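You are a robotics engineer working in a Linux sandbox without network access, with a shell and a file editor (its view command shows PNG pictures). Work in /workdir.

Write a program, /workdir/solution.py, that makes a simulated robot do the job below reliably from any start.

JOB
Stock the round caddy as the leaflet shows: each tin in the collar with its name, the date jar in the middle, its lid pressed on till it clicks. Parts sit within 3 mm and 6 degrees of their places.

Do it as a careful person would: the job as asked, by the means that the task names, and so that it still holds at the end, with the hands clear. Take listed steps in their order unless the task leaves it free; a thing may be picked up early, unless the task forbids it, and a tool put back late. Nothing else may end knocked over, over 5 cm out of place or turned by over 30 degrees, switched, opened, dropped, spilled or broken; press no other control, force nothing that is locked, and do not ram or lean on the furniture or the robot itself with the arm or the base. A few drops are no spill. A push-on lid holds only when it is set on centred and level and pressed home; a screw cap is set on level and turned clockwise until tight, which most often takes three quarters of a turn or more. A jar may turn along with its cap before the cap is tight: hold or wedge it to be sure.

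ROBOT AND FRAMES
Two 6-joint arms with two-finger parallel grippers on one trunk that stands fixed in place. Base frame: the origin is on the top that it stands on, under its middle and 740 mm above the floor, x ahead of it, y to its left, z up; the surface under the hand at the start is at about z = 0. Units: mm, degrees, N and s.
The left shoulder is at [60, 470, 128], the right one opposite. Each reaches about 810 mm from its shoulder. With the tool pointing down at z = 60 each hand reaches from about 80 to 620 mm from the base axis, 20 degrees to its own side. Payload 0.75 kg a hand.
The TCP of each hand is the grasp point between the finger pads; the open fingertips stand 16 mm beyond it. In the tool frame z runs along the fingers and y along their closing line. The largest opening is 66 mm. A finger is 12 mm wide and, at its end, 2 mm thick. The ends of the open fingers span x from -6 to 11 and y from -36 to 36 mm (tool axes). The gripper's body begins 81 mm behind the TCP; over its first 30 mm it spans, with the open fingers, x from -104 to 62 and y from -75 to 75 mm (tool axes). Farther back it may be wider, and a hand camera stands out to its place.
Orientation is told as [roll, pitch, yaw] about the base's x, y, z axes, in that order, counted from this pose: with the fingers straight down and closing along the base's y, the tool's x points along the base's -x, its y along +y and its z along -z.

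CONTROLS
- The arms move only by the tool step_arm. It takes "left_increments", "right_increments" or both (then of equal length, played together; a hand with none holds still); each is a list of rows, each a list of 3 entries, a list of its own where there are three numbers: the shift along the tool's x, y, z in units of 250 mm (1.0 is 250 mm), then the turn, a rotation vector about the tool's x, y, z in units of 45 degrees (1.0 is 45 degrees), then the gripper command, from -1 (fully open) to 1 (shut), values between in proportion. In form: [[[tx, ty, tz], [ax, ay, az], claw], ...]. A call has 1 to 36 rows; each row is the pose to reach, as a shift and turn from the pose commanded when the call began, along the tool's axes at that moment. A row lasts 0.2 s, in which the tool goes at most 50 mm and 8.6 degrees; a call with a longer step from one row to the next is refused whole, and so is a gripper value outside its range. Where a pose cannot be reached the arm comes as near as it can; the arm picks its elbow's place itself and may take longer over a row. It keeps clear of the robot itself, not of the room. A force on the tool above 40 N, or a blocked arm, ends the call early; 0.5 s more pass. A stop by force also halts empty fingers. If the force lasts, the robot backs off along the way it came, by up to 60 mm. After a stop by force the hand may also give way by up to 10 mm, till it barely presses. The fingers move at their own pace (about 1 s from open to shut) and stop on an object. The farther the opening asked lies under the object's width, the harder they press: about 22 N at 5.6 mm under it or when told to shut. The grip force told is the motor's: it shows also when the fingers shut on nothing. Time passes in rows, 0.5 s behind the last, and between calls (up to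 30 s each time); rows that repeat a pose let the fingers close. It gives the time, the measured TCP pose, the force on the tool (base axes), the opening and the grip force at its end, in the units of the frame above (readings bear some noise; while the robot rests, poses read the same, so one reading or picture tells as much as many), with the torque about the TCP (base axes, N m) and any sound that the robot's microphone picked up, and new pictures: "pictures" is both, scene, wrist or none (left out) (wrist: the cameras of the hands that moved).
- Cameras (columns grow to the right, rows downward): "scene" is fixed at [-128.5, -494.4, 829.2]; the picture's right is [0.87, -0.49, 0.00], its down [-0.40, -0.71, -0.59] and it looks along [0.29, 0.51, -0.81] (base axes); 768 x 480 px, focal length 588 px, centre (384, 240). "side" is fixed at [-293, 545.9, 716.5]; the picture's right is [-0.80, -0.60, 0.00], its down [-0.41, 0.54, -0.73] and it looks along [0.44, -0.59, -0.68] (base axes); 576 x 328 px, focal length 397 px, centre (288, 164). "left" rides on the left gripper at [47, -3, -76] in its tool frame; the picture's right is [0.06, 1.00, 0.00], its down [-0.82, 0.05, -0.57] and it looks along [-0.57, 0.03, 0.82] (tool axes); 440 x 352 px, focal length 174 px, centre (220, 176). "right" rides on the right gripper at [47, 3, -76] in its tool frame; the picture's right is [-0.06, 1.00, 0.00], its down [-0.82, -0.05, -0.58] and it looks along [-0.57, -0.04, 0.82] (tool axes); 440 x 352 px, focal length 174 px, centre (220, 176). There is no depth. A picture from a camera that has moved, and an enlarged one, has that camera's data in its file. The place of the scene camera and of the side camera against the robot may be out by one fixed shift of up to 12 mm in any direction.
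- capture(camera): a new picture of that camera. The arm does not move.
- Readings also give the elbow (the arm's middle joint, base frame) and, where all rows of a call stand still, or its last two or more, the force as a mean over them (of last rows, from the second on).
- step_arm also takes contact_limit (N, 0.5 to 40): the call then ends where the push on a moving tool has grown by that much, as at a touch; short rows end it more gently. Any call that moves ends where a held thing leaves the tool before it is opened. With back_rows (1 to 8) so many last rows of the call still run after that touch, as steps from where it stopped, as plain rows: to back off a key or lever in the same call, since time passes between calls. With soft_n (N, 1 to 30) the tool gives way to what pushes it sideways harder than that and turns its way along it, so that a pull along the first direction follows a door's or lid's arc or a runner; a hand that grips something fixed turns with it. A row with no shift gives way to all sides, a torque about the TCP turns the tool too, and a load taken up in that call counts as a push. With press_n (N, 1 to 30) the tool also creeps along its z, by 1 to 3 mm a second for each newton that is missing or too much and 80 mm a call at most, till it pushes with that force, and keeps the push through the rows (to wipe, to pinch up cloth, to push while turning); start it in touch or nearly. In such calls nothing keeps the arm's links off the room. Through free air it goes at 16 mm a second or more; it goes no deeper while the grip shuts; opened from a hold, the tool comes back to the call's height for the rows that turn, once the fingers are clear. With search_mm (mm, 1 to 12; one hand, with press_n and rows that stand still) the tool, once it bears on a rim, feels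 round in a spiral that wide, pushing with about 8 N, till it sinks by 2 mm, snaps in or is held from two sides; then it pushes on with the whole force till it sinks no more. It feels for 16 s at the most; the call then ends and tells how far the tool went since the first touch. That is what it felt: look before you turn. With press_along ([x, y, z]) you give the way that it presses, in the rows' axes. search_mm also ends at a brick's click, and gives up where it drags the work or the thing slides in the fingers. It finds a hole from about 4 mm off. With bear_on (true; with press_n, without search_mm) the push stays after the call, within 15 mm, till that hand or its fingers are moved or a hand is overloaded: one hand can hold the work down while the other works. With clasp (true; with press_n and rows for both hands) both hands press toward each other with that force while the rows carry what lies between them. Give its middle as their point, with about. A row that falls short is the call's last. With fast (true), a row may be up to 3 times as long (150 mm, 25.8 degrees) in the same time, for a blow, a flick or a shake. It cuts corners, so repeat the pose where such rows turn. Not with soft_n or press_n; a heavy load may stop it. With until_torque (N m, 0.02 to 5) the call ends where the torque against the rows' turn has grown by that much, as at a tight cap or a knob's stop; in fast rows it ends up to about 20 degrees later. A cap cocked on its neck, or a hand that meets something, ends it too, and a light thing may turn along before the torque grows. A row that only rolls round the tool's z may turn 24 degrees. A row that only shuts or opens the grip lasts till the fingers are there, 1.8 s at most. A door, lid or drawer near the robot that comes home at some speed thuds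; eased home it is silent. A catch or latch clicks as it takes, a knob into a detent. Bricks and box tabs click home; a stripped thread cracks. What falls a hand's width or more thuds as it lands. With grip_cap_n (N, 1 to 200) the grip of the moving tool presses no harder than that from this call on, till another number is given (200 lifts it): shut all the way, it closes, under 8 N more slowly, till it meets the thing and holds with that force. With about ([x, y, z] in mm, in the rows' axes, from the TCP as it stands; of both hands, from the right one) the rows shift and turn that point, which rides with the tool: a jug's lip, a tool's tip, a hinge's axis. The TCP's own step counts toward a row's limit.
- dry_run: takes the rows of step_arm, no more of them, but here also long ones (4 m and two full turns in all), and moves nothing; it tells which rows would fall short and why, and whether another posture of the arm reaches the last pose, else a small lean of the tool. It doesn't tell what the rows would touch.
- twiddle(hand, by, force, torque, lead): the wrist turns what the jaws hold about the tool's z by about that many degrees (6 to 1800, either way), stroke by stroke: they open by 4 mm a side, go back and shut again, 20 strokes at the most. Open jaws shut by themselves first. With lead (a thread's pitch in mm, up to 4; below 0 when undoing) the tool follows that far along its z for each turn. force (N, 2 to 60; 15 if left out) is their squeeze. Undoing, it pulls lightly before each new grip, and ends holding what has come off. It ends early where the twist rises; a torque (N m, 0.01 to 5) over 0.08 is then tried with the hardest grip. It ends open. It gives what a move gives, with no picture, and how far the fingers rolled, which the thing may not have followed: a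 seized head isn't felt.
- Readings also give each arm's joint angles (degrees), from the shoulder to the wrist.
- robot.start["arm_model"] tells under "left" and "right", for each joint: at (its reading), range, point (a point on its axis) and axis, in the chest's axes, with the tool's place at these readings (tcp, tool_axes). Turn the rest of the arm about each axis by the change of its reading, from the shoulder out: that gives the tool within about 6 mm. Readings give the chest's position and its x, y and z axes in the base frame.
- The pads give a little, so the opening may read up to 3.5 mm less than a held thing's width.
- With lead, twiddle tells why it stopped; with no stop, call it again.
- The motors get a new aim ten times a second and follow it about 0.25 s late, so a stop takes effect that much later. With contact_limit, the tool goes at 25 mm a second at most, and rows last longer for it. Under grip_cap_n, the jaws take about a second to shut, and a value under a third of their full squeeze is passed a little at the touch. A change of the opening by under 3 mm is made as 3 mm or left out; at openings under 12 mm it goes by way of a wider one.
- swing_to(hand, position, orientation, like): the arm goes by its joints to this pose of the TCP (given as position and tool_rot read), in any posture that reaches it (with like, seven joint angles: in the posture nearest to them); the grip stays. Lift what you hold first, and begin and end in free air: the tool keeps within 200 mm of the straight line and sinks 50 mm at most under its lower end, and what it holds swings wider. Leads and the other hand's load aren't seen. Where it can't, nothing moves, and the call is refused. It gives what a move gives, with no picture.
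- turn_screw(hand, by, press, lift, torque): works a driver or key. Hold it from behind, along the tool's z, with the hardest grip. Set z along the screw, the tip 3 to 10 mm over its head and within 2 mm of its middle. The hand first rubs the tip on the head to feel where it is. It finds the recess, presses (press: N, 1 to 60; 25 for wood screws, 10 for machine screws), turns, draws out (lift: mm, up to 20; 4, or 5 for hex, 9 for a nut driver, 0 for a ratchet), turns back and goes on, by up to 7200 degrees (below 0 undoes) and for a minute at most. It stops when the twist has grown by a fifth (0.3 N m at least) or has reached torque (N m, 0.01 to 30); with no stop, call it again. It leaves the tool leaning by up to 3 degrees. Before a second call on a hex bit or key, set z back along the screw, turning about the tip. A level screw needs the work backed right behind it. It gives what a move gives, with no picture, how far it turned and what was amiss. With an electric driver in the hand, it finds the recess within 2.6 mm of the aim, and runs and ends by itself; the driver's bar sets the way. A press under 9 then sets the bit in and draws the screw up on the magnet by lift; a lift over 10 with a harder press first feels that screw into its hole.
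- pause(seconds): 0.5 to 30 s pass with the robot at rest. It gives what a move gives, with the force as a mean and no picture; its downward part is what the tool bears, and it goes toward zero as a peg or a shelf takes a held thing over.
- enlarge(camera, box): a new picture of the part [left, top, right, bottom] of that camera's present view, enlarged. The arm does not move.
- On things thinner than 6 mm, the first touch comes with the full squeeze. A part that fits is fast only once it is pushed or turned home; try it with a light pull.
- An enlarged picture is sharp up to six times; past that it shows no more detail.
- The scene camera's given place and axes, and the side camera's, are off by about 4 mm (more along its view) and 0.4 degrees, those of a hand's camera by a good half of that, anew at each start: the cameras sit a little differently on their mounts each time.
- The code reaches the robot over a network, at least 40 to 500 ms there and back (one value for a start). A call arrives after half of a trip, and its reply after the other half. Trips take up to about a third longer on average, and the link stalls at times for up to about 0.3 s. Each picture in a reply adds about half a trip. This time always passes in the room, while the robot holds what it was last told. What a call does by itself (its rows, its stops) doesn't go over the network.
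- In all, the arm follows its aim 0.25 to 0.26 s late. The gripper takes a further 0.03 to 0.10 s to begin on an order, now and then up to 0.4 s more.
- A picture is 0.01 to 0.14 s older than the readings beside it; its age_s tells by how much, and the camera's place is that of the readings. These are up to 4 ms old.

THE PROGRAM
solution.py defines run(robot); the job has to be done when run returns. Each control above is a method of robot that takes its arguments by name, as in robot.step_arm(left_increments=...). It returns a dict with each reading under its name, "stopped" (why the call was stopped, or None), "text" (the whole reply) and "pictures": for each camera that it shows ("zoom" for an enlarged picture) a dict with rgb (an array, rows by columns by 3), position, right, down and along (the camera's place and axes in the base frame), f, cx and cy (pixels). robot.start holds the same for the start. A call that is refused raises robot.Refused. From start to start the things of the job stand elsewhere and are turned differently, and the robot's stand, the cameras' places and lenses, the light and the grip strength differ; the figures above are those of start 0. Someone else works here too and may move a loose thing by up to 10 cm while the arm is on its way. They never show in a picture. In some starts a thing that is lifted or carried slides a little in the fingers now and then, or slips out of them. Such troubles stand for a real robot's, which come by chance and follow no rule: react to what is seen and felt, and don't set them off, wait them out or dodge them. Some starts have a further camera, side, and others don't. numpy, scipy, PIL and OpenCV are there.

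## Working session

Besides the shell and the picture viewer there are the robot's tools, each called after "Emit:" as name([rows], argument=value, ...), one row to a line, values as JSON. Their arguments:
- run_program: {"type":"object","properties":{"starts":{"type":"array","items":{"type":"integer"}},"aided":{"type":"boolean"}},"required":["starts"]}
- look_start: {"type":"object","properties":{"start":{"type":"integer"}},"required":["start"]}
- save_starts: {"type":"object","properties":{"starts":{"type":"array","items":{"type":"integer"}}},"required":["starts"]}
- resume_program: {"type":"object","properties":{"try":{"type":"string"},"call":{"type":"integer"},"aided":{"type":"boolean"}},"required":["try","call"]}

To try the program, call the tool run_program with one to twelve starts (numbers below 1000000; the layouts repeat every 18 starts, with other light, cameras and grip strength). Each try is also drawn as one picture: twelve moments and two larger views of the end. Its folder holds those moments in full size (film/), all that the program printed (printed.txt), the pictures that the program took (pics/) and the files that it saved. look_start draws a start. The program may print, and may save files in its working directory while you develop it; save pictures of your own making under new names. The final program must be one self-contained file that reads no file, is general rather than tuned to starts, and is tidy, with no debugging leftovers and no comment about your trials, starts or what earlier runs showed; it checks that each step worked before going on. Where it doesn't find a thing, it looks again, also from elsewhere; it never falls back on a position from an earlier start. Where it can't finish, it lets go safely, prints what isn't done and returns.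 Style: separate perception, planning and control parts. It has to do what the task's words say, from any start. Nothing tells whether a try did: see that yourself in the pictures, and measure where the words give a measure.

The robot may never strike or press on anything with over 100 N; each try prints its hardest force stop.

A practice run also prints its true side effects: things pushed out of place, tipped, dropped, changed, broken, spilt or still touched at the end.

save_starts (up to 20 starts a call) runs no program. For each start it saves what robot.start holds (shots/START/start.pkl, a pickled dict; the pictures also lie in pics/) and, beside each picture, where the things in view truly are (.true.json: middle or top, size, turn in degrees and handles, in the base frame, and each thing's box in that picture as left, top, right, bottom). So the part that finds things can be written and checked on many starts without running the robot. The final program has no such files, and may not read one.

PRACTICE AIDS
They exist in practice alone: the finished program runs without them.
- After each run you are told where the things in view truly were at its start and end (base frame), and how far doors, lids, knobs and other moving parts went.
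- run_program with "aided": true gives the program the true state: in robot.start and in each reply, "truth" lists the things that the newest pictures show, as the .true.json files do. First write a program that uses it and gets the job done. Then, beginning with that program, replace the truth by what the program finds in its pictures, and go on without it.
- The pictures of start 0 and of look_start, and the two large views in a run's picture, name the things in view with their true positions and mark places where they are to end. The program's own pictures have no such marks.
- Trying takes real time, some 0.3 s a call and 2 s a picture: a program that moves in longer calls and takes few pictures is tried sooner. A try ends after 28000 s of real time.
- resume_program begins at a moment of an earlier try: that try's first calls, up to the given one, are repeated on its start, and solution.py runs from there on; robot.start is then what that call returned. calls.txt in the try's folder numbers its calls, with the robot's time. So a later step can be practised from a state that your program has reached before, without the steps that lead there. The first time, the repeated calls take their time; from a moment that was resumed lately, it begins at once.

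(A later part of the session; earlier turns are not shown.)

View /workdir/shots/0/pics/000_scene.png

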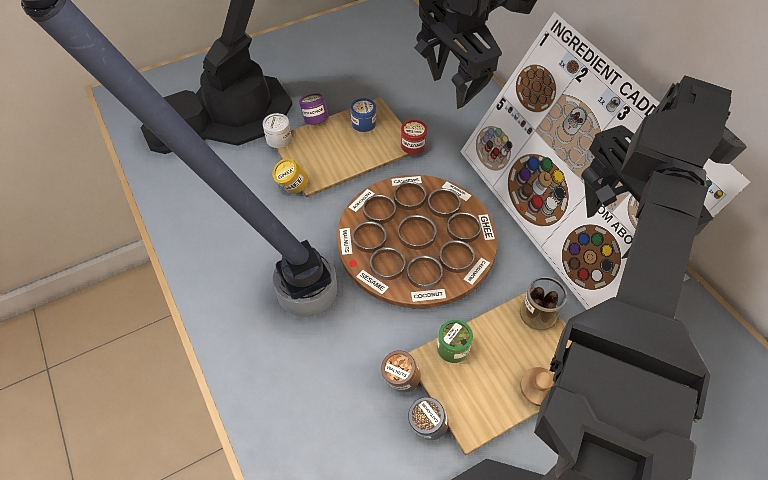

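```bash
cd /workdir; python3 -c "
import json,pickle
for s in range(18):
    T={}
    import glob
    for f in glob.glob(f'shots/{s}/pics/*.true.json'):
        for t in json.load(open(f))['things']: T[t['name']]=t
    d=pickle.load(open(f'shots/{s}/start.pkl','rb'))
    print('== start',s,list(d['pictures']),d['left_position'],d['right_position'], d['pictures']['scene']['position'], d['pictures']['scene']['f'],d['pictures']['left']['f'], d['arm_model']['left']['point'][0], d['arm_model']['right']['point'][0], d['chest position'])
    for n in sorted(T):
        t=T[n]; print('   %-18s'%n,t['centre'],t['size'],t['yaw'],t['tilt'],t['foot_top_z'])
"
python3 -c "
from PIL import Image
import os
os.makedirs('v',exist_ok=True)
for k in range(3):
    im=Image.new('RGB',(768*2,480*3))
    for i in range(6):
        im.paste(Image.open(f'shots/{k*6+i}/pics/000_scene.png'),((i%2)*768,(i//2)*480))
    im.save(f'v/sheet{k}.png')
"
```

```text
== start 0 ['scene', 'right', 'left', 'side'] [285.1, 55.2, 273.3] [330.6, -256.8, 258.8] [-128.5 -494.4  829.2] 588.2 174.5 [60.0, 470.0, -48.0] [60.0, -470.0, -48.0] [-0.2, -0.1, 127.9]
   cardamom tin       [57.0, -288.0, 28.0] [50.0, 50.0, 46.0] 98.0 14 [-1.0, 57.0]
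   cashew tin         [261.0, 294.0, 33.0] [50.0, 50.0, 46.0] 72.0 0 [10.0, 56.0]
   coconut tin        [94.0, 336.0, 33.0] [50.0, 50.0, 46.0] -124.0 0 [10.0, 56.0]
   date jar           [301.0, -224.0, 43.0] [58.0, 58.0, 66.0] -113.0 0 [10.0, 76.0]
   date jar lid       [226.0, -324.0, 28.0] [58.0, 58.0, 35.0] 32.0 0 [10.0, 45.0]
   ghee tin           [70.0, 217.0, 31.0] [50.0, 50.0, 46.0] -13.0 24 [-3.0, 64.0]
   jar board          [205.0, -265.0, 5.0] [170.0, 250.0, 10.0] -90.0 0 [0.0, 10.0]
   leaflet            [480.0, -75.0, 133.0] [420.0, 193.0, 265.0] -92.0 0 [0.0, 265.0]
   pistachio tin      [183.0, 362.0, 30.0] [50.0, 50.0, 46.0] -23.0 22 [-4.0, 64.0]
   pumpkin seed tin   [151.0, -208.0, 33.0] [50.0, 50.0, 46.0] -157.0 0 [10.0, 56.0]
   round caddy        [209.0, -1.0, 16.0] [276.0, 276.0, 32.0] -89.0 0 [0.0, 32.0]
   sesame tin         [317.0, 193.0, 33.0] [50.0, 50.0, 46.0] -33.0 0 [10.0, 56.0]
   tin board          [205.0, 265.0, 5.0] [170.0, 250.0, 10.0] -90.0 0 [0.0, 10.0]
   walnut tin         [59.0, -209.0, 28.0] [50.0, 50.0, 46.0] -58.0 15 [-3.0, 59.0]
== start 1 ['scene', 'right', 'left', 'side'] [318.6, 155.1, 280.2] [323.9, -143.4, 259.3] [-192.7 -999.4 1333.6] 659.4 174.5 [60.0, 470.0, -48.0] [60.0, -470.0, -48.0] [-0.0, -0.1, 127.9]
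   cardamom tin       [256.0, -313.0, 31.0] [50.0, 50.0, 46.0] -50.0 26 [-5.0, 67.0]
   cashew tin         [356.0, 370.0, 33.0] [50.0, 50.0, 46.0] -97.0 0 [10.0, 56.0]
   coconut tin        [222.0, 442.0, 23.0] [50.0, 50.0, 46.0] 179.0 0 [0.0, 46.0]
   date jar           [477.0, -227.0, 43.0] [58.0, 58.0, 66.0] -83.0 0 [10.0, 76.0]
   date jar lid       [366.0, -253.0, 28.0] [58.0, 58.0, 35.0] 16.0 0 [10.0, 45.0]
   ghee tin           [287.0, 257.0, 33.0] [50.0, 50.0, 46.0] -8.0 0 [10.0, 56.0]
   jar board          [354.0, -216.0, 5.0] [170.0, 250.0, 10.0] -89.0 0 [0.0, 10.0]
   leaflet            [642.0, 37.0, 133.0] [420.0, 193.0, 265.0] -91.0 0 [0.0, 265.0]
   pistachio tin      [445.0, 363.0, 33.0] [50.0, 50.0, 46.0] 47.0 0 [10.0, 56.0]
   pumpkin seed tin   [384.0, -139.0, 33.0] [50.0, 50.0, 46.0] 76.0 0 [10.0, 56.0]
   round caddy        [352.0, 48.0, 16.0] [276.0, 276.0, 32.0] -90.0 0 [0.0, 32.0]
   sesame tin         [372.0, 230.0, 33.0] [50.0, 50.0, 46.0] 92.0 0 [10.0, 56.0]
   tin board          [344.0, 305.0, 5.0] [170.0, 250.0, 10.0] -87.0 0 [0.0, 10.0]
   walnut tin         [213.0, -177.0, 29.0] [50.0, 50.0, 46.0] -118.0 18 [-3.0, 62.0]
== start 2 ['scene', 'right', 'left', 'side'] [312.7, 167.0, 247.0] [346.9, -72.0, 216.7] [-378.2 -671.4  947.6] 659.4 174.5 [60.0, 470.0, -48.0] [60.0, -470.0, -48.0] [-0.1, 0.0, 127.9]
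   cardamom tin       [258.0, -306.0, 23.0] [50.0, 50.0, 46.0] -151.0 0 [0.0, 46.0]
   cashew tin         [410.0, 432.0, 33.0] [50.0, 50.0, 46.0] -109.0 0 [10.0, 56.0]
   coconut tin        [211.0, 433.0, 33.0] [50.0, 50.0, 46.0] 26.0 0 [10.0, 56.0]
   date jar           [429.0, -100.0, 43.0] [58.0, 58.0, 66.0] 100.0 0 [10.0, 76.0]
   date jar lid       [376.0, -204.0, 28.0] [58.0, 58.0, 35.0] 162.0 0 [10.0, 45.0]
   ghee tin           [250.0, 331.0, 33.0] [50.0, 50.0, 46.0] 85.0 0 [10.0, 56.0]
   jar board          [305.0, -165.0, 5.0] [170.0, 250.0, 10.0] -90.0 0 [0.0, 10.0]
   leaflet            [586.0, 52.0, 133.0] [420.0, 193.0, 265.0] -90.0 0 [0.0, 265.0]
   pistachio tin      [319.0, 405.0, 33.0] [50.0, 50.0, 46.0] -84.0 0 [10.0, 56.0]
   pumpkin seed tin   [262.0, -85.0, 33.0] [50.0, 50.0, 46.0] 170.0 0 [10.0, 56.0]
   round caddy        [305.0, 100.0, 16.0] [276.0, 276.0, 32.0] -90.0 0 [0.0, 32.0]
   sesame tin         [359.0, 319.0, 33.0] [50.0, 50.0, 46.0] 11.0 0 [10.0, 56.0]
   tin board          [315.0, 380.0, 5.0] [170.0, 250.0, 10.0] -78.0 0 [0.0, 10.0]
   walnut tin         [191.0, -68.0, 30.0] [50.0, 50.0, 46.0] 86.0 22 [-1.0, 61.0]
== start 3 ['scene', 'right', 'left', 'side'] [338.2, 106.0, 218.0] [369.4, -197.3, 219.0] [ 678.2 -555.1  735.7] 557.3 174.5 [60.0, 470.0, -48.0] [60.0, -470.0, -48.0] [-0.2, -0.1, 128.1]
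   cardamom tin       [263.0, -372.0, 28.0] [50.0, 50.0, 46.0] 44.0 15 [-3.0, 59.0]
   cashew tin         [281.0, 327.0, 33.0] [50.0, 50.0, 46.0] 2.0 0 [10.0, 56.0]
   coconut tin        [144.0, 331.0, 23.0] [50.0, 50.0, 46.0] 57.0 0 [0.0, 46.0]
   date jar           [378.0, -223.0, 43.0] [58.0, 58.0, 66.0] 149.0 0 [10.0, 76.0]
   date jar lid       [360.0, -310.0, 28.0] [58.0, 58.0, 35.0] 90.0 0 [10.0, 45.0]
   ghee tin           [229.0, 251.0, 33.0] [50.0, 50.0, 46.0] -6.0 0 [10.0, 56.0]
   jar board          [305.0, -265.0, 5.0] [170.0, 250.0, 10.0] -90.0 0 [0.0, 10.0]
   leaflet            [589.0, 83.0, 133.0] [420.0, 193.0, 265.0] -90.0 0 [0.0, 265.0]
   pistachio tin      [296.0, 232.0, 33.0] [50.0, 50.0, 46.0] -90.0 0 [10.0, 56.0]
   pumpkin seed tin   [260.0, -209.0, 33.0] [50.0, 50.0, 46.0] -144.0 0 [10.0, 56.0]
   round caddy        [319.0, 11.0, 16.0] [276.0, 276.0, 32.0] 174.0 0 [0.0, 32.0]
   sesame tin         [441.0, 286.0, 30.0] [50.0, 50.0, 46.0] 50.0 23 [-5.0, 65.0]
   tin board          [305.0, 265.0, 5.0] [170.0, 250.0, 10.0] -90.0 0 [0.0, 10.0]
   walnut tin         [152.0, -194.0, 27.0] [50.0, 50.0, 46.0] -131.0 12 [-2.0, 57.0]
== start 4 ['scene', 'right', 'left', 'side'] [331.7, 125.0, 217.5] [324.0, -143.4, 270.0] [-78.5   3.1 649. ] 292.5 174.5 [60.0, 470.0, -48.0] [60.0, -470.0, -48.0] [-0.1, -0.1, 127.9]
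   cardamom tin       [231.0, -341.0, 23.0] [50.0, 50.0, 46.0] -113.0 0 [0.0, 46.0]
   cashew tin         [388.0, 361.0, 33.0] [50.0, 50.0, 46.0] 134.0 0 [10.0, 56.0]
   coconut tin        [211.0, 347.0, 29.0] [50.0, 50.0, 46.0] -76.0 16 [-2.0, 59.0]
   date jar           [400.0, -153.0, 43.0] [58.0, 58.0, 66.0] 47.0 0 [10.0, 76.0]
   date jar lid       [386.0, -284.0, 28.0] [58.0, 58.0, 35.0] 157.0 0 [10.0, 45.0]
   ghee tin           [350.0, 260.0, 33.0] [50.0, 50.0, 46.0] 129.0 0 [10.0, 56.0]
   jar board          [355.0, -215.0, 5.0] [170.0, 250.0, 10.0] -90.0 0 [0.0, 10.0]
   leaflet            [618.0, 75.0, 133.0] [420.0, 193.0, 265.0] -90.0 0 [0.0, 265.0]
   pistachio tin      [306.0, 384.0, 33.0] [50.0, 50.0, 46.0] -103.0 0 [10.0, 56.0]
   pumpkin seed tin   [297.0, -193.0, 33.0] [50.0, 50.0, 46.0] 55.0 0 [10.0, 56.0]
   round caddy        [355.0, 50.0, 16.0] [276.0, 276.0, 32.0] -90.0 0 [0.0, 32.0]
   sesame tin         [496.0, 338.0, 29.0] [50.0, 50.0, 46.0] -44.0 18 [-4.0, 62.0]
   tin board          [355.0, 315.0, 5.0] [170.0, 250.0, 10.0] -90.0 0 [0.0, 10.0]
   walnut tin         [208.0, -131.0, 28.0] [50.0, 50.0, 46.0] -8.0 14 [-1.0, 57.0]
== start 5 ['scene', 'right', 'left', 'side'] [376.5, 183.3, 219.0] [316.1, -161.3, 259.5] [-230.  -509.9  602.7] 610.6 174.5 [60.0, 470.0, -48.0] [60.0, -470.0, -48.0] [-0.1, 0.1, 127.8]
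   cardamom tin       [245.0, -314.0, 29.0] [50.0, 50.0, 46.0] -61.0 19 [-3.0, 62.0]
   cashew tin         [382.0, 352.0, 33.0] [50.0, 50.0, 46.0] -63.0 0 [10.0, 56.0]
   coconut tin        [202.0, 374.0, 27.0] [50.0, 50.0, 46.0] -33.0 12 [-2.0, 57.0]
   date jar           [465.0, -166.0, 43.0] [58.0, 58.0, 66.0] 30.0 0 [10.0, 76.0]
   date jar lid       [461.0, -274.0, 28.0] [58.0, 58.0, 35.0] 28.0 0 [10.0, 45.0]
   ghee tin           [272.0, 273.0, 33.0] [50.0, 50.0, 46.0] -90.0 0 [10.0, 56.0]
   jar board          [355.0, -215.0, 5.0] [170.0, 250.0, 10.0] -90.0 0 [0.0, 10.0]
   leaflet            [623.0, 81.0, 133.0] [420.0, 193.0, 265.0] -90.0 0 [0.0, 265.0]
   pistachio tin      [355.0, 273.0, 33.0] [50.0, 50.0, 46.0] -90.0 0 [10.0, 56.0]
   pumpkin seed tin   [346.0, -145.0, 33.0] [50.0, 50.0, 46.0] -19.0 0 [10.0, 56.0]
   round caddy        [344.0, 50.0, 16.0] [276.0, 276.0, 32.0] 94.0 0 [0.0, 32.0]
   sesame tin         [473.0, 269.0, 33.0] [50.0, 50.0, 46.0] 44.0 0 [10.0, 56.0]
   tin board          [355.0, 315.0, 5.0] [170.0, 250.0, 10.0] -90.0 0 [0.0, 10.0]
   walnut tin         [241.0, -167.0, 33.0] [50.0, 50.0, 46.0] 28.0 0 [10.0, 56.0]
== start 6 ['scene', 'right', 'left', 'side'] [349.0, 63.8, 216.5] [412.6, -328.4, 239.9] [  33.6 -446.1  885.4] 625.1 174.5 [60.0, 470.0, -48.0] [60.0, -470.0, -48.0] [0.0, 0.1, 127.9]
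   cardamom tin       [236.0, -322.0, 33.0] [50.0, 50.0, 46.0] 77.0 0 [10.0, 56.0]
   cashew tin         [417.0, 335.0, 33.0] [50.0, 50.0, 46.0] -116.0 0 [10.0, 56.0]
   coconut tin        [128.0, 336.0, 23.0] [50.0, 50.0, 46.0] -38.0 0 [0.0, 46.0]
   date jar           [443.0, -276.0, 40.0] [58.0, 58.0, 66.0] -102.0 20 [-2.0, 83.0]
   date jar lid       [328.0, -319.0, 28.0] [58.0, 58.0, 35.0] 7.0 0 [10.0, 45.0]
   ghee tin           [222.0, 223.0, 33.0] [50.0, 50.0, 46.0] -90.0 0 [10.0, 56.0]
   jar board          [305.0, -265.0, 5.0] [170.0, 250.0, 10.0] -90.0 0 [0.0, 10.0]
   leaflet            [586.0, -29.0, 133.0] [420.0, 193.0, 265.0] -88.0 0 [0.0, 265.0]
   pistachio tin      [305.0, 223.0, 33.0] [50.0, 50.0, 46.0] -90.0 0 [10.0, 56.0]
   pumpkin seed tin   [315.0, -185.0, 33.0] [50.0, 50.0, 46.0] 11.0 0 [10.0, 56.0]
   round caddy        [305.0, 0.0, 16.0] [276.0, 276.0, 32.0] -90.0 0 [0.0, 32.0]
   sesame tin         [440.0, 206.0, 31.0] [50.0, 50.0, 46.0] 150.0 24 [-4.0, 65.0]
   tin board          [305.0, 265.0, 5.0] [170.0, 250.0, 10.0] -90.0 0 [0.0, 10.0]
   walnut tin         [159.0, -209.0, 28.0] [50.0, 50.0, 46.0] -59.0 15 [-3.0, 59.0]
== start 7 ['scene', 'right', 'left', 'side'] [353.6, 27.9, 210.3] [293.5, -199.3, 308.1] [-241.5  529.9  672.9] 535.6 174.5 [60.0, 470.0, -48.0] [60.0, -470.0, -48.0] [-0.0, 0.1, 127.8]
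   cardamom tin       [179.0, -338.0, 33.0] [50.0, 50.0, 46.0] 33.0 0 [10.0, 56.0]
   cashew tin         [272.0, 321.0, 33.0] [50.0, 50.0, 46.0] -97.0 0 [10.0, 56.0]
   coconut tin        [87.0, 275.0, 23.0] [50.0, 50.0, 46.0] -134.0 0 [0.0, 46.0]
   date jar           [246.0, -210.0, 43.0] [58.0, 58.0, 66.0] 112.0 0 [10.0, 76.0]
   date jar lid       [366.0, -335.0, 28.0] [58.0, 58.0, 35.0] -89.0 0 [10.0, 45.0]
   ghee tin           [179.0, 210.0, 33.0] [50.0, 50.0, 46.0] -97.0 0 [10.0, 56.0]
   jar board          [253.0, -275.0, 5.0] [170.0, 250.0, 10.0] -88.0 0 [0.0, 10.0]
   leaflet            [523.0, -30.0, 133.0] [420.0, 193.0, 265.0] -91.0 0 [0.0, 265.0]
   pistachio tin      [348.0, 311.0, 33.0] [50.0, 50.0, 46.0] 97.0 0 [10.0, 56.0]
   pumpkin seed tin   [269.0, -326.0, 33.0] [50.0, 50.0, 46.0] -25.0 0 [10.0, 56.0]
   round caddy        [255.0, 0.0, 16.0] [276.0, 276.0, 32.0] -90.0 0 [0.0, 32.0]
   sesame tin         [274.0, 204.0, 33.0] [50.0, 50.0, 46.0] -46.0 0 [10.0, 56.0]
   tin board          [267.0, 279.0, 5.0] [170.0, 250.0, 10.0] -97.0 0 [0.0, 10.0]
   walnut tin         [106.0, -245.0, 28.0] [50.0, 50.0, 46.0] -20.0 15 [-2.0, 59.0]
== start 8 ['scene', 'right', 'left', 'side'] [344.6, 80.9, 217.6] [350.9, -228.2, 219.1] [ 225.2 -732.5  597.3] 552.6 174.5 [60.0, 470.0, -48.0] [60.0, -470.0, -48.0] [-0.1, -0.0, 128.1]
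   cardamom tin       [132.0, -303.0, 23.0] [50.0, 50.0, 46.0] 96.0 0 [0.0, 46.0]
   cashew tin         [363.0, 360.0, 33.0] [50.0, 50.0, 46.0] -122.0 0 [10.0, 56.0]
   coconut tin        [208.0, 338.0, 33.0] [50.0, 50.0, 46.0] 87.0 0 [10.0, 56.0]
   date jar           [388.0, -225.0, 43.0] [58.0, 58.0, 66.0] -90.0 0 [10.0, 76.0]
   date jar lid       [338.0, -322.0, 28.0] [58.0, 58.0, 35.0] 112.0 0 [10.0, 45.0]
   ghee tin           [220.0, 234.0, 33.0] [50.0, 50.0, 46.0] 81.0 0 [10.0, 56.0]
   jar board          [305.0, -265.0, 5.0] [170.0, 250.0, 10.0] -90.0 0 [0.0, 10.0]
   leaflet            [593.0, 40.0, 133.0] [420.0, 193.0, 265.0] -90.0 0 [0.0, 265.0]
   pistachio tin      [298.0, 229.0, 33.0] [50.0, 50.0, 46.0] -133.0 0 [10.0, 56.0]
   pumpkin seed tin   [293.0, -185.0, 33.0] [50.0, 50.0, 46.0] 83.0 0 [10.0, 56.0]
   round caddy        [314.0, 12.0, 16.0] [276.0, 276.0, 32.0] -92.0 0 [0.0, 32.0]
   sesame tin         [396.0, 272.0, 33.0] [50.0, 50.0, 46.0] -61.0 0 [10.0, 56.0]
   tin board          [325.0, 287.0, 5.0] [170.0, 250.0, 10.0] -96.0 0 [0.0, 10.0]
   walnut tin         [158.0, -184.0, 28.0] [50.0, 50.0, 46.0] 75.0 14 [-2.0, 58.0]
== start 9 ['scene', 'right', 'left', 'side'] [341.0, 96.6, 218.0] [351.1, -226.5, 218.0] [-224.6 -541.6  670.9] 576.9 174.5 [60.0, 470.0, -48.0] [60.0, -470.0, -48.0] [0.1, -0.0, 127.9]
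   cardamom tin       [245.0, -360.0, 31.0] [50.0, 50.0, 46.0] 45.0 24 [-5.0, 66.0]
   cashew tin         [373.0, 349.0, 33.0] [50.0, 50.0, 46.0] -34.0 0 [10.0, 56.0]
   coconut tin        [187.0, 330.0, 33.0] [50.0, 50.0, 46.0] 35.0 0 [10.0, 56.0]
   date jar           [408.0, -212.0, 43.0] [58.0, 58.0, 66.0] -92.0 0 [10.0, 76.0]
   date jar lid       [354.0, -327.0, 28.0] [58.0, 58.0, 35.0] -169.0 0 [10.0, 45.0]
   ghee tin           [195.0, 183.0, 33.0] [50.0, 50.0, 46.0] 173.0 0 [10.0, 56.0]
   jar board          [305.0, -265.0, 5.0] [170.0, 250.0, 10.0] -90.0 0 [0.0, 10.0]
   leaflet            [561.0, 2.0, 133.0] [420.0, 193.0, 265.0] -90.0 0 [0.0, 265.0]
   pistachio tin      [289.0, 208.0, 33.0] [50.0, 50.0, 46.0] -2.0 0 [10.0, 56.0]
   pumpkin seed tin   [295.0, -245.0, 33.0] [50.0, 50.0, 46.0] 26.0 0 [10.0, 56.0]
   round caddy        [305.0, 0.0, 16.0] [276.0, 276.0, 32.0] -90.0 0 [0.0, 32.0]
   sesame tin         [359.0, 269.0, 33.0] [50.0, 50.0, 46.0] -179.0 0 [10.0, 56.0]
   tin board          [305.0, 265.0, 5.0] [170.0, 250.0, 10.0] -90.0 0 [0.0, 10.0]
   walnut tin         [195.0, -218.0, 33.0] [50.0, 50.0, 46.0] 118.0 0 [10.0, 56.0]
== start 10 ['scene', 'right', 'left', 'side'] [318.0, 156.4, 256.5] [367.0, -201.5, 218.1] [568.  535.  879.6] 531.4 174.5 [60.0, 470.0, -48.0] [60.0, -470.0, -48.0] [-0.1, 0.3, 128.0]
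   cardamom tin       [204.0, -303.0, 23.0] [50.0, 50.0, 46.0] 14.0 0 [0.0, 46.0]
   cashew tin         [350.0, 274.0, 33.0] [50.0, 50.0, 46.0] 121.0 0 [10.0, 56.0]
   coconut tin        [267.0, 421.0, 30.0] [50.0, 50.0, 46.0] 22.0 21 [-4.0, 64.0]
   date jar           [459.0, -182.0, 43.0] [58.0, 58.0, 66.0] 100.0 0 [10.0, 76.0]
   date jar lid       [459.0, -269.0, 28.0] [58.0, 58.0, 35.0] -23.0 0 [10.0, 45.0]
   ghee tin           [209.0, 258.0, 29.0] [50.0, 50.0, 46.0] -150.0 19 [-3.0, 62.0]
   jar board          [355.0, -215.0, 5.0] [170.0, 250.0, 10.0] -90.0 0 [0.0, 10.0]
   leaflet            [633.0, 45.0, 133.0] [420.0, 193.0, 265.0] -90.0 0 [0.0, 265.0]
   pistachio tin      [418.0, 350.0, 33.0] [50.0, 50.0, 46.0] 178.0 0 [10.0, 56.0]
   pumpkin seed tin   [354.0, -192.0, 33.0] [50.0, 50.0, 46.0] -134.0 0 [10.0, 56.0]
   round caddy        [364.0, 33.0, 16.0] [276.0, 276.0, 32.0] -89.0 0 [0.0, 32.0]
   sesame tin         [493.0, 330.0, 29.0] [50.0, 50.0, 46.0] -100.0 18 [-2.0, 60.0]
   tin board          [352.0, 320.0, 5.0] [170.0, 250.0, 10.0] -92.0 0 [0.0, 10.0]
   walnut tin         [242.0, -206.0, 33.0] [50.0, 50.0, 46.0] 19.0 0 [10.0, 56.0]
== start 11 ['scene', 'right', 'left', 'side'] [349.0, 63.0, 243.9] [363.3, -207.3, 218.6] [-383.7 -997.5 1252.2] 659.4 174.5 [60.0, 470.0, -48.0] [60.0, -470.0, -48.0] [-0.1, -0.1, 128.1]
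   cardamom tin       [141.0, -327.0, 23.0] [50.0, 50.0, 46.0] -122.0 0 [0.0, 46.0]
   cashew tin         [337.0, 331.0, 33.0] [50.0, 50.0, 46.0] -144.0 0 [10.0, 56.0]
   coconut tin        [214.0, 381.0, 23.0] [50.0, 50.0, 46.0] -151.0 0 [0.0, 46.0]
   date jar           [423.0, -189.0, 43.0] [58.0, 58.0, 66.0] -179.0 0 [10.0, 76.0]
   date jar lid       [404.0, -291.0, 28.0] [58.0, 58.0, 35.0] -126.0 0 [10.0, 45.0]
   ghee tin           [219.0, 221.0, 33.0] [50.0, 50.0, 46.0] -95.0 0 [10.0, 56.0]
   jar board          [305.0, -265.0, 5.0] [170.0, 250.0, 10.0] -90.0 0 [0.0, 10.0]
   leaflet            [583.0, -21.0, 133.0] [420.0, 193.0, 265.0] -88.0 0 [0.0, 265.0]
   pistachio tin      [296.0, 239.0, 33.0] [50.0, 50.0, 46.0] 80.0 0 [10.0, 56.0]
   pumpkin seed tin   [305.0, -223.0, 33.0] [50.0, 50.0, 46.0] -90.0 0 [10.0, 56.0]
   round caddy        [305.0, 0.0, 16.0] [276.0, 276.0, 32.0] -90.0 0 [0.0, 32.0]
   sesame tin         [383.0, 225.0, 33.0] [50.0, 50.0, 46.0] 79.0 0 [10.0, 56.0]
   tin board          [305.0, 257.0, 5.0] [170.0, 250.0, 10.0] -95.0 0 [0.0, 10.0]
   walnut tin         [209.0, -181.0, 33.0] [50.0, 50.0, 46.0] 6.0 0 [10.0, 56.0]
== start 12 ['scene', 'right', 'left', 'side'] [299.1, 189.5, 275.8] [349.1, -57.9, 216.0] [ 722.8 -490.6  680.3] 611.5 174.5 [60.0, 470.0, -48.0] [60.0, -470.0, -48.0] [-0.1, 0.1, 128.1]
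   cardamom tin       [264.0, -246.0, 23.0] [50.0, 50.0, 46.0] 5.0 0 [0.0, 46.0]
   cashew tin         [369.0, 476.0, 33.0] [50.0, 50.0, 46.0] -37.0 0 [10.0, 56.0]
   coconut tin        [230.0, 538.0, 23.0] [50.0, 50.0, 46.0] -144.0 0 [0.0, 46.0]
   date jar           [477.0, -115.0, 43.0] [58.0, 58.0, 66.0] 133.0 0 [10.0, 76.0]
   date jar lid       [362.0, -174.0, 28.0] [58.0, 58.0, 35.0] -95.0 0 [10.0, 45.0]
   ghee tin           [252.0, 386.0, 33.0] [50.0, 50.0, 46.0] -67.0 0 [10.0, 56.0]
   jar board          [355.0, -115.0, 5.0] [170.0, 250.0, 10.0] -90.0 0 [0.0, 10.0]
   leaflet            [640.0, 167.0, 133.0] [420.0, 193.0, 265.0] -91.0 0 [0.0, 265.0]
   pistachio tin      [377.0, 386.0, 33.0] [50.0, 50.0, 46.0] 5.0 0 [10.0, 56.0]
   pumpkin seed tin   [359.0, -54.0, 33.0] [50.0, 50.0, 46.0] 138.0 0 [10.0, 56.0]
   round caddy        [352.0, 160.0, 16.0] [276.0, 276.0, 32.0] -92.0 0 [0.0, 32.0]
   sesame tin         [495.0, 382.0, 29.0] [50.0, 50.0, 46.0] 150.0 18 [-3.0, 62.0]
   tin board          [355.0, 415.0, 5.0] [170.0, 250.0, 10.0] -90.0 0 [0.0, 10.0]
   walnut tin         [272.0, -61.0, 33.0] [50.0, 50.0, 46.0] 105.0 0 [10.0, 56.0]
== start 13 ['scene', 'right', 'left', 'side'] [301.2, 187.1, 274.8] [396.7, -470.5, 271.8] [353.7 749.8 734.2] 467.8 174.5 [60.0, 470.0, -48.0] [60.0, -470.0, -48.0] [-0.1, -0.0, 128.2]
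   cardamom tin       [171.0, -281.0, 23.0] [50.0, 50.0, 46.0] 145.0 0 [0.0, 46.0]
   cashew tin         [428.0, 398.0, 33.0] [50.0, 50.0, 46.0] -124.0 0 [10.0, 56.0]
   coconut tin        [189.0, 406.0, 33.0] [50.0, 50.0, 46.0] -175.0 0 [10.0, 56.0]
   date jar           [433.0, -173.0, 43.0] [58.0, 58.0, 66.0] 164.0 0 [10.0, 76.0]
   date jar lid       [334.0, -235.0, 28.0] [58.0, 58.0, 35.0] 122.0 0 [10.0, 45.0]
   ghee tin           [314.0, 423.0, 33.0] [50.0, 50.0, 46.0] -142.0 0 [10.0, 56.0]
   jar board          [317.0, -165.0, 5.0] [170.0, 250.0, 10.0] -86.0 0 [0.0, 10.0]
   leaflet            [583.0, 61.0, 133.0] [420.0, 193.0, 265.0] -90.0 0 [0.0, 265.0]
   pistachio tin      [198.0, 322.0, 33.0] [50.0, 50.0, 46.0] -9.0 0 [10.0, 56.0]
   pumpkin seed tin   [314.0, -88.0, 33.0] [50.0, 50.0, 46.0] -125.0 0 [10.0, 56.0]
   round caddy        [300.0, 115.0, 16.0] [276.0, 276.0, 32.0] -85.0 0 [0.0, 32.0]
   sesame tin         [388.0, 323.0, 33.0] [50.0, 50.0, 46.0] -90.0 0 [10.0, 56.0]
   tin board          [305.0, 365.0, 5.0] [170.0, 250.0, 10.0] -90.0 0 [0.0, 10.0]
   walnut tin         [392.0, -85.0, 33.0] [50.0, 50.0, 46.0] 176.0 0 [10.0, 56.0]
== start 14 ['scene', 'right', 'left', 'side'] [335.6, 251.1, 262.7] [339.7, -99.4, 252.0] [ 421.5 -398.   875.5] 472.2 174.5 [60.0, 470.0, -48.0] [60.0, -470.0, -48.0] [-0.1, 0.0, 128.1]
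   cardamom tin       [265.0, -252.0, 23.0] [50.0, 50.0, 46.0] -53.0 0 [0.0, 46.0]
   cashew tin         [343.0, 475.0, 33.0] [50.0, 50.0, 46.0] 127.0 0 [10.0, 56.0]
   coconut tin        [209.0, 407.0, 28.0] [50.0, 50.0, 46.0] 122.0 15 [-3.0, 60.0]
   date jar           [451.0, -65.0, 43.0] [58.0, 58.0, 66.0] -91.0 0 [10.0, 76.0]
   date jar lid       [369.0, -169.0, 28.0] [58.0, 58.0, 35.0] -66.0 0 [10.0, 45.0]
   ghee tin           [462.0, 456.0, 33.0] [50.0, 50.0, 46.0] -60.0 0 [10.0, 56.0]
   jar board          [368.0, -104.0, 5.0] [170.0, 250.0, 10.0] -91.0 0 [0.0, 10.0]
   leaflet            [633.0, 165.0, 133.0] [420.0, 193.0, 265.0] -91.0 0 [0.0, 265.0]
   pistachio tin      [393.0, 378.0, 33.0] [50.0, 50.0, 46.0] -8.0 0 [10.0, 56.0]
   pumpkin seed tin   [479.0, -171.0, 33.0] [50.0, 50.0, 46.0] -163.0 0 [10.0, 56.0]
   round caddy        [343.0, 160.0, 16.0] [276.0, 276.0, 32.0] -84.0 0 [0.0, 32.0]
   sesame tin         [466.0, 374.0, 33.0] [50.0, 50.0, 46.0] -108.0 0 [10.0, 56.0]
   tin board          [355.0, 415.0, 5.0] [170.0, 250.0, 10.0] -90.0 0 [0.0, 10.0]
   walnut tin         [285.0, -60.0, 33.0] [50.0, 50.0, 46.0] -91.0 0 [10.0, 56.0]
== start 15 ['scene', 'right', 'left', 'side'] [396.5, 470.5, 240.4] [425.4, -403.6, 244.9] [-146.6  511.6  885.4] 535.6 174.5 [60.0, 470.0, -48.0] [60.0, -470.0, -48.0] [-0.1, 0.0, 128.0]
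   cardamom tin       [151.0, -330.0, 23.0] [50.0, 50.0, 46.0] 154.0 0 [0.0, 46.0]
   cashew tin         [393.0, 211.0, 33.0] [50.0, 50.0, 46.0] 139.0 0 [10.0, 56.0]
   coconut tin        [183.0, 345.0, 23.0] [50.0, 50.0, 46.0] 87.0 0 [0.0, 46.0]
   date jar           [409.0, -303.0, 43.0] [58.0, 58.0, 66.0] -137.0 0 [10.0, 76.0]
   date jar lid       [295.0, -382.0, 28.0] [58.0, 58.0, 35.0] 70.0 0 [10.0, 45.0]
   ghee tin           [391.0, 316.0, 29.0] [50.0, 50.0, 46.0] -149.0 17 [-3.0, 61.0]
   jar board          [307.0, -336.0, 5.0] [170.0, 250.0, 10.0] -93.0 0 [0.0, 10.0]
   leaflet            [580.0, -44.0, 133.0] [420.0, 193.0, 265.0] -88.0 0 [0.0, 265.0]
   pistachio tin      [226.0, 255.0, 33.0] [50.0, 50.0, 46.0] -118.0 0 [10.0, 56.0]
   pumpkin seed tin   [317.0, -304.0, 33.0] [50.0, 50.0, 46.0] 102.0 0 [10.0, 56.0]
   round caddy        [309.0, -69.0, 16.0] [276.0, 276.0, 32.0] -89.0 0 [0.0, 32.0]
   sesame tin         [185.0, 135.0, 33.0] [50.0, 50.0, 46.0] -69.0 0 [10.0, 56.0]
   tin board          [305.0, 215.0, 5.0] [170.0, 250.0, 10.0] -90.0 0 [0.0, 10.0]
   walnut tin         [226.0, -290.0, 33.0] [50.0, 50.0, 46.0] -93.0 0 [10.0, 56.0]
== start 16 ['scene', 'right', 'left', 'side'] [308.7, 174.6, 250.1] [326.6, -136.4, 218.1] [ -39.6 -384.   869.4] 525.3 174.5 [60.0, 470.0, -48.0] [60.0, -470.0, -48.0] [0.1, 0.1, 127.8]
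   cardamom tin       [147.0, -282.0, 33.0] [50.0, 50.0, 46.0] 144.0 0 [10.0, 56.0]
   cashew tin         [233.0, 351.0, 33.0] [50.0, 50.0, 46.0] -30.0 0 [10.0, 56.0]
   coconut tin        [86.0, 301.0, 23.0] [50.0, 50.0, 46.0] -13.0 0 [0.0, 46.0]
   date jar           [321.0, -152.0, 43.0] [58.0, 58.0, 66.0] -174.0 0 [10.0, 76.0]
   date jar lid       [292.0, -263.0, 28.0] [58.0, 58.0, 35.0] 22.0 0 [10.0, 45.0]
   ghee tin           [217.0, 243.0, 33.0] [50.0, 50.0, 46.0] 149.0 0 [10.0, 56.0]
   jar board          [256.0, -214.0, 5.0] [170.0, 250.0, 10.0] -86.0 0 [0.0, 10.0]
   leaflet            [533.0, 80.0, 133.0] [420.0, 193.0, 265.0] -89.0 0 [0.0, 265.0]
   pistachio tin      [357.0, 419.0, 30.0] [50.0, 50.0, 46.0] -157.0 21 [-3.0, 63.0]
   pumpkin seed tin   [253.0, -172.0, 33.0] [50.0, 50.0, 46.0] -86.0 0 [10.0, 56.0]
   round caddy        [255.0, 50.0, 16.0] [276.0, 276.0, 32.0] -90.0 0 [0.0, 32.0]
   sesame tin         [310.0, 256.0, 33.0] [50.0, 50.0, 46.0] -83.0 0 [10.0, 56.0]
   tin board          [266.0, 321.0, 5.0] [170.0, 250.0, 10.0] -90.0 0 [0.0, 10.0]
   walnut tin         [138.0, -192.0, 33.0] [50.0, 50.0, 46.0] -180.0 0 [10.0, 56.0]
== start 17 ['scene', 'right', 'left', 'side'] [338.4, 105.7, 245.2] [287.8, -206.8, 276.9] [ 599.1 -619.7  605. ] 528.9 174.5 [60.0, 470.0, -48.0] [60.0, -470.0, -48.0] [-0.2, 0.0, 128.2]
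   cardamom tin       [167.0, -322.0, 30.0] [50.0, 50.0, 46.0] -110.0 23 [-4.0, 64.0]
   cashew tin         [305.0, 307.0, 33.0] [50.0, 50.0, 46.0] -90.0 0 [10.0, 56.0]
   coconut tin        [220.0, 346.0, 33.0] [50.0, 50.0, 46.0] 79.0 0 [10.0, 56.0]
   date jar           [380.0, -220.0, 43.0] [58.0, 58.0, 66.0] -86.0 0 [10.0, 76.0]
   date jar lid       [347.0, -306.0, 28.0] [58.0, 58.0, 35.0] 94.0 0 [10.0, 45.0]
   ghee tin           [292.0, 234.0, 33.0] [50.0, 50.0, 46.0] -70.0 0 [10.0, 56.0]
   jar board          [299.0, -265.0, 5.0] [170.0, 250.0, 10.0] -86.0 0 [0.0, 10.0]
   leaflet            [593.0, 37.0, 133.0] [420.0, 193.0, 265.0] -91.0 0 [0.0, 265.0]
   pistachio tin      [395.0, 306.0, 33.0] [50.0, 50.0, 46.0] -39.0 0 [10.0, 56.0]
   pumpkin seed tin   [282.0, -189.0, 33.0] [50.0, 50.0, 46.0] -167.0 0 [10.0, 56.0]
   round caddy        [316.0, -3.0, 16.0] [276.0, 276.0, 32.0] -91.0 0 [0.0, 32.0]
   sesame tin         [188.0, 233.0, 33.0] [50.0, 50.0, 46.0] -162.0 0 [10.0, 56.0]
   tin board          [305.0, 265.0, 5.0] [170.0, 250.0, 10.0] -90.0 0 [0.0, 10.0]
   walnut tin         [160.0, -227.0, 30.0] [50.0, 50.0, 46.0] 68.0 22 [-4.0, 64.0]
```

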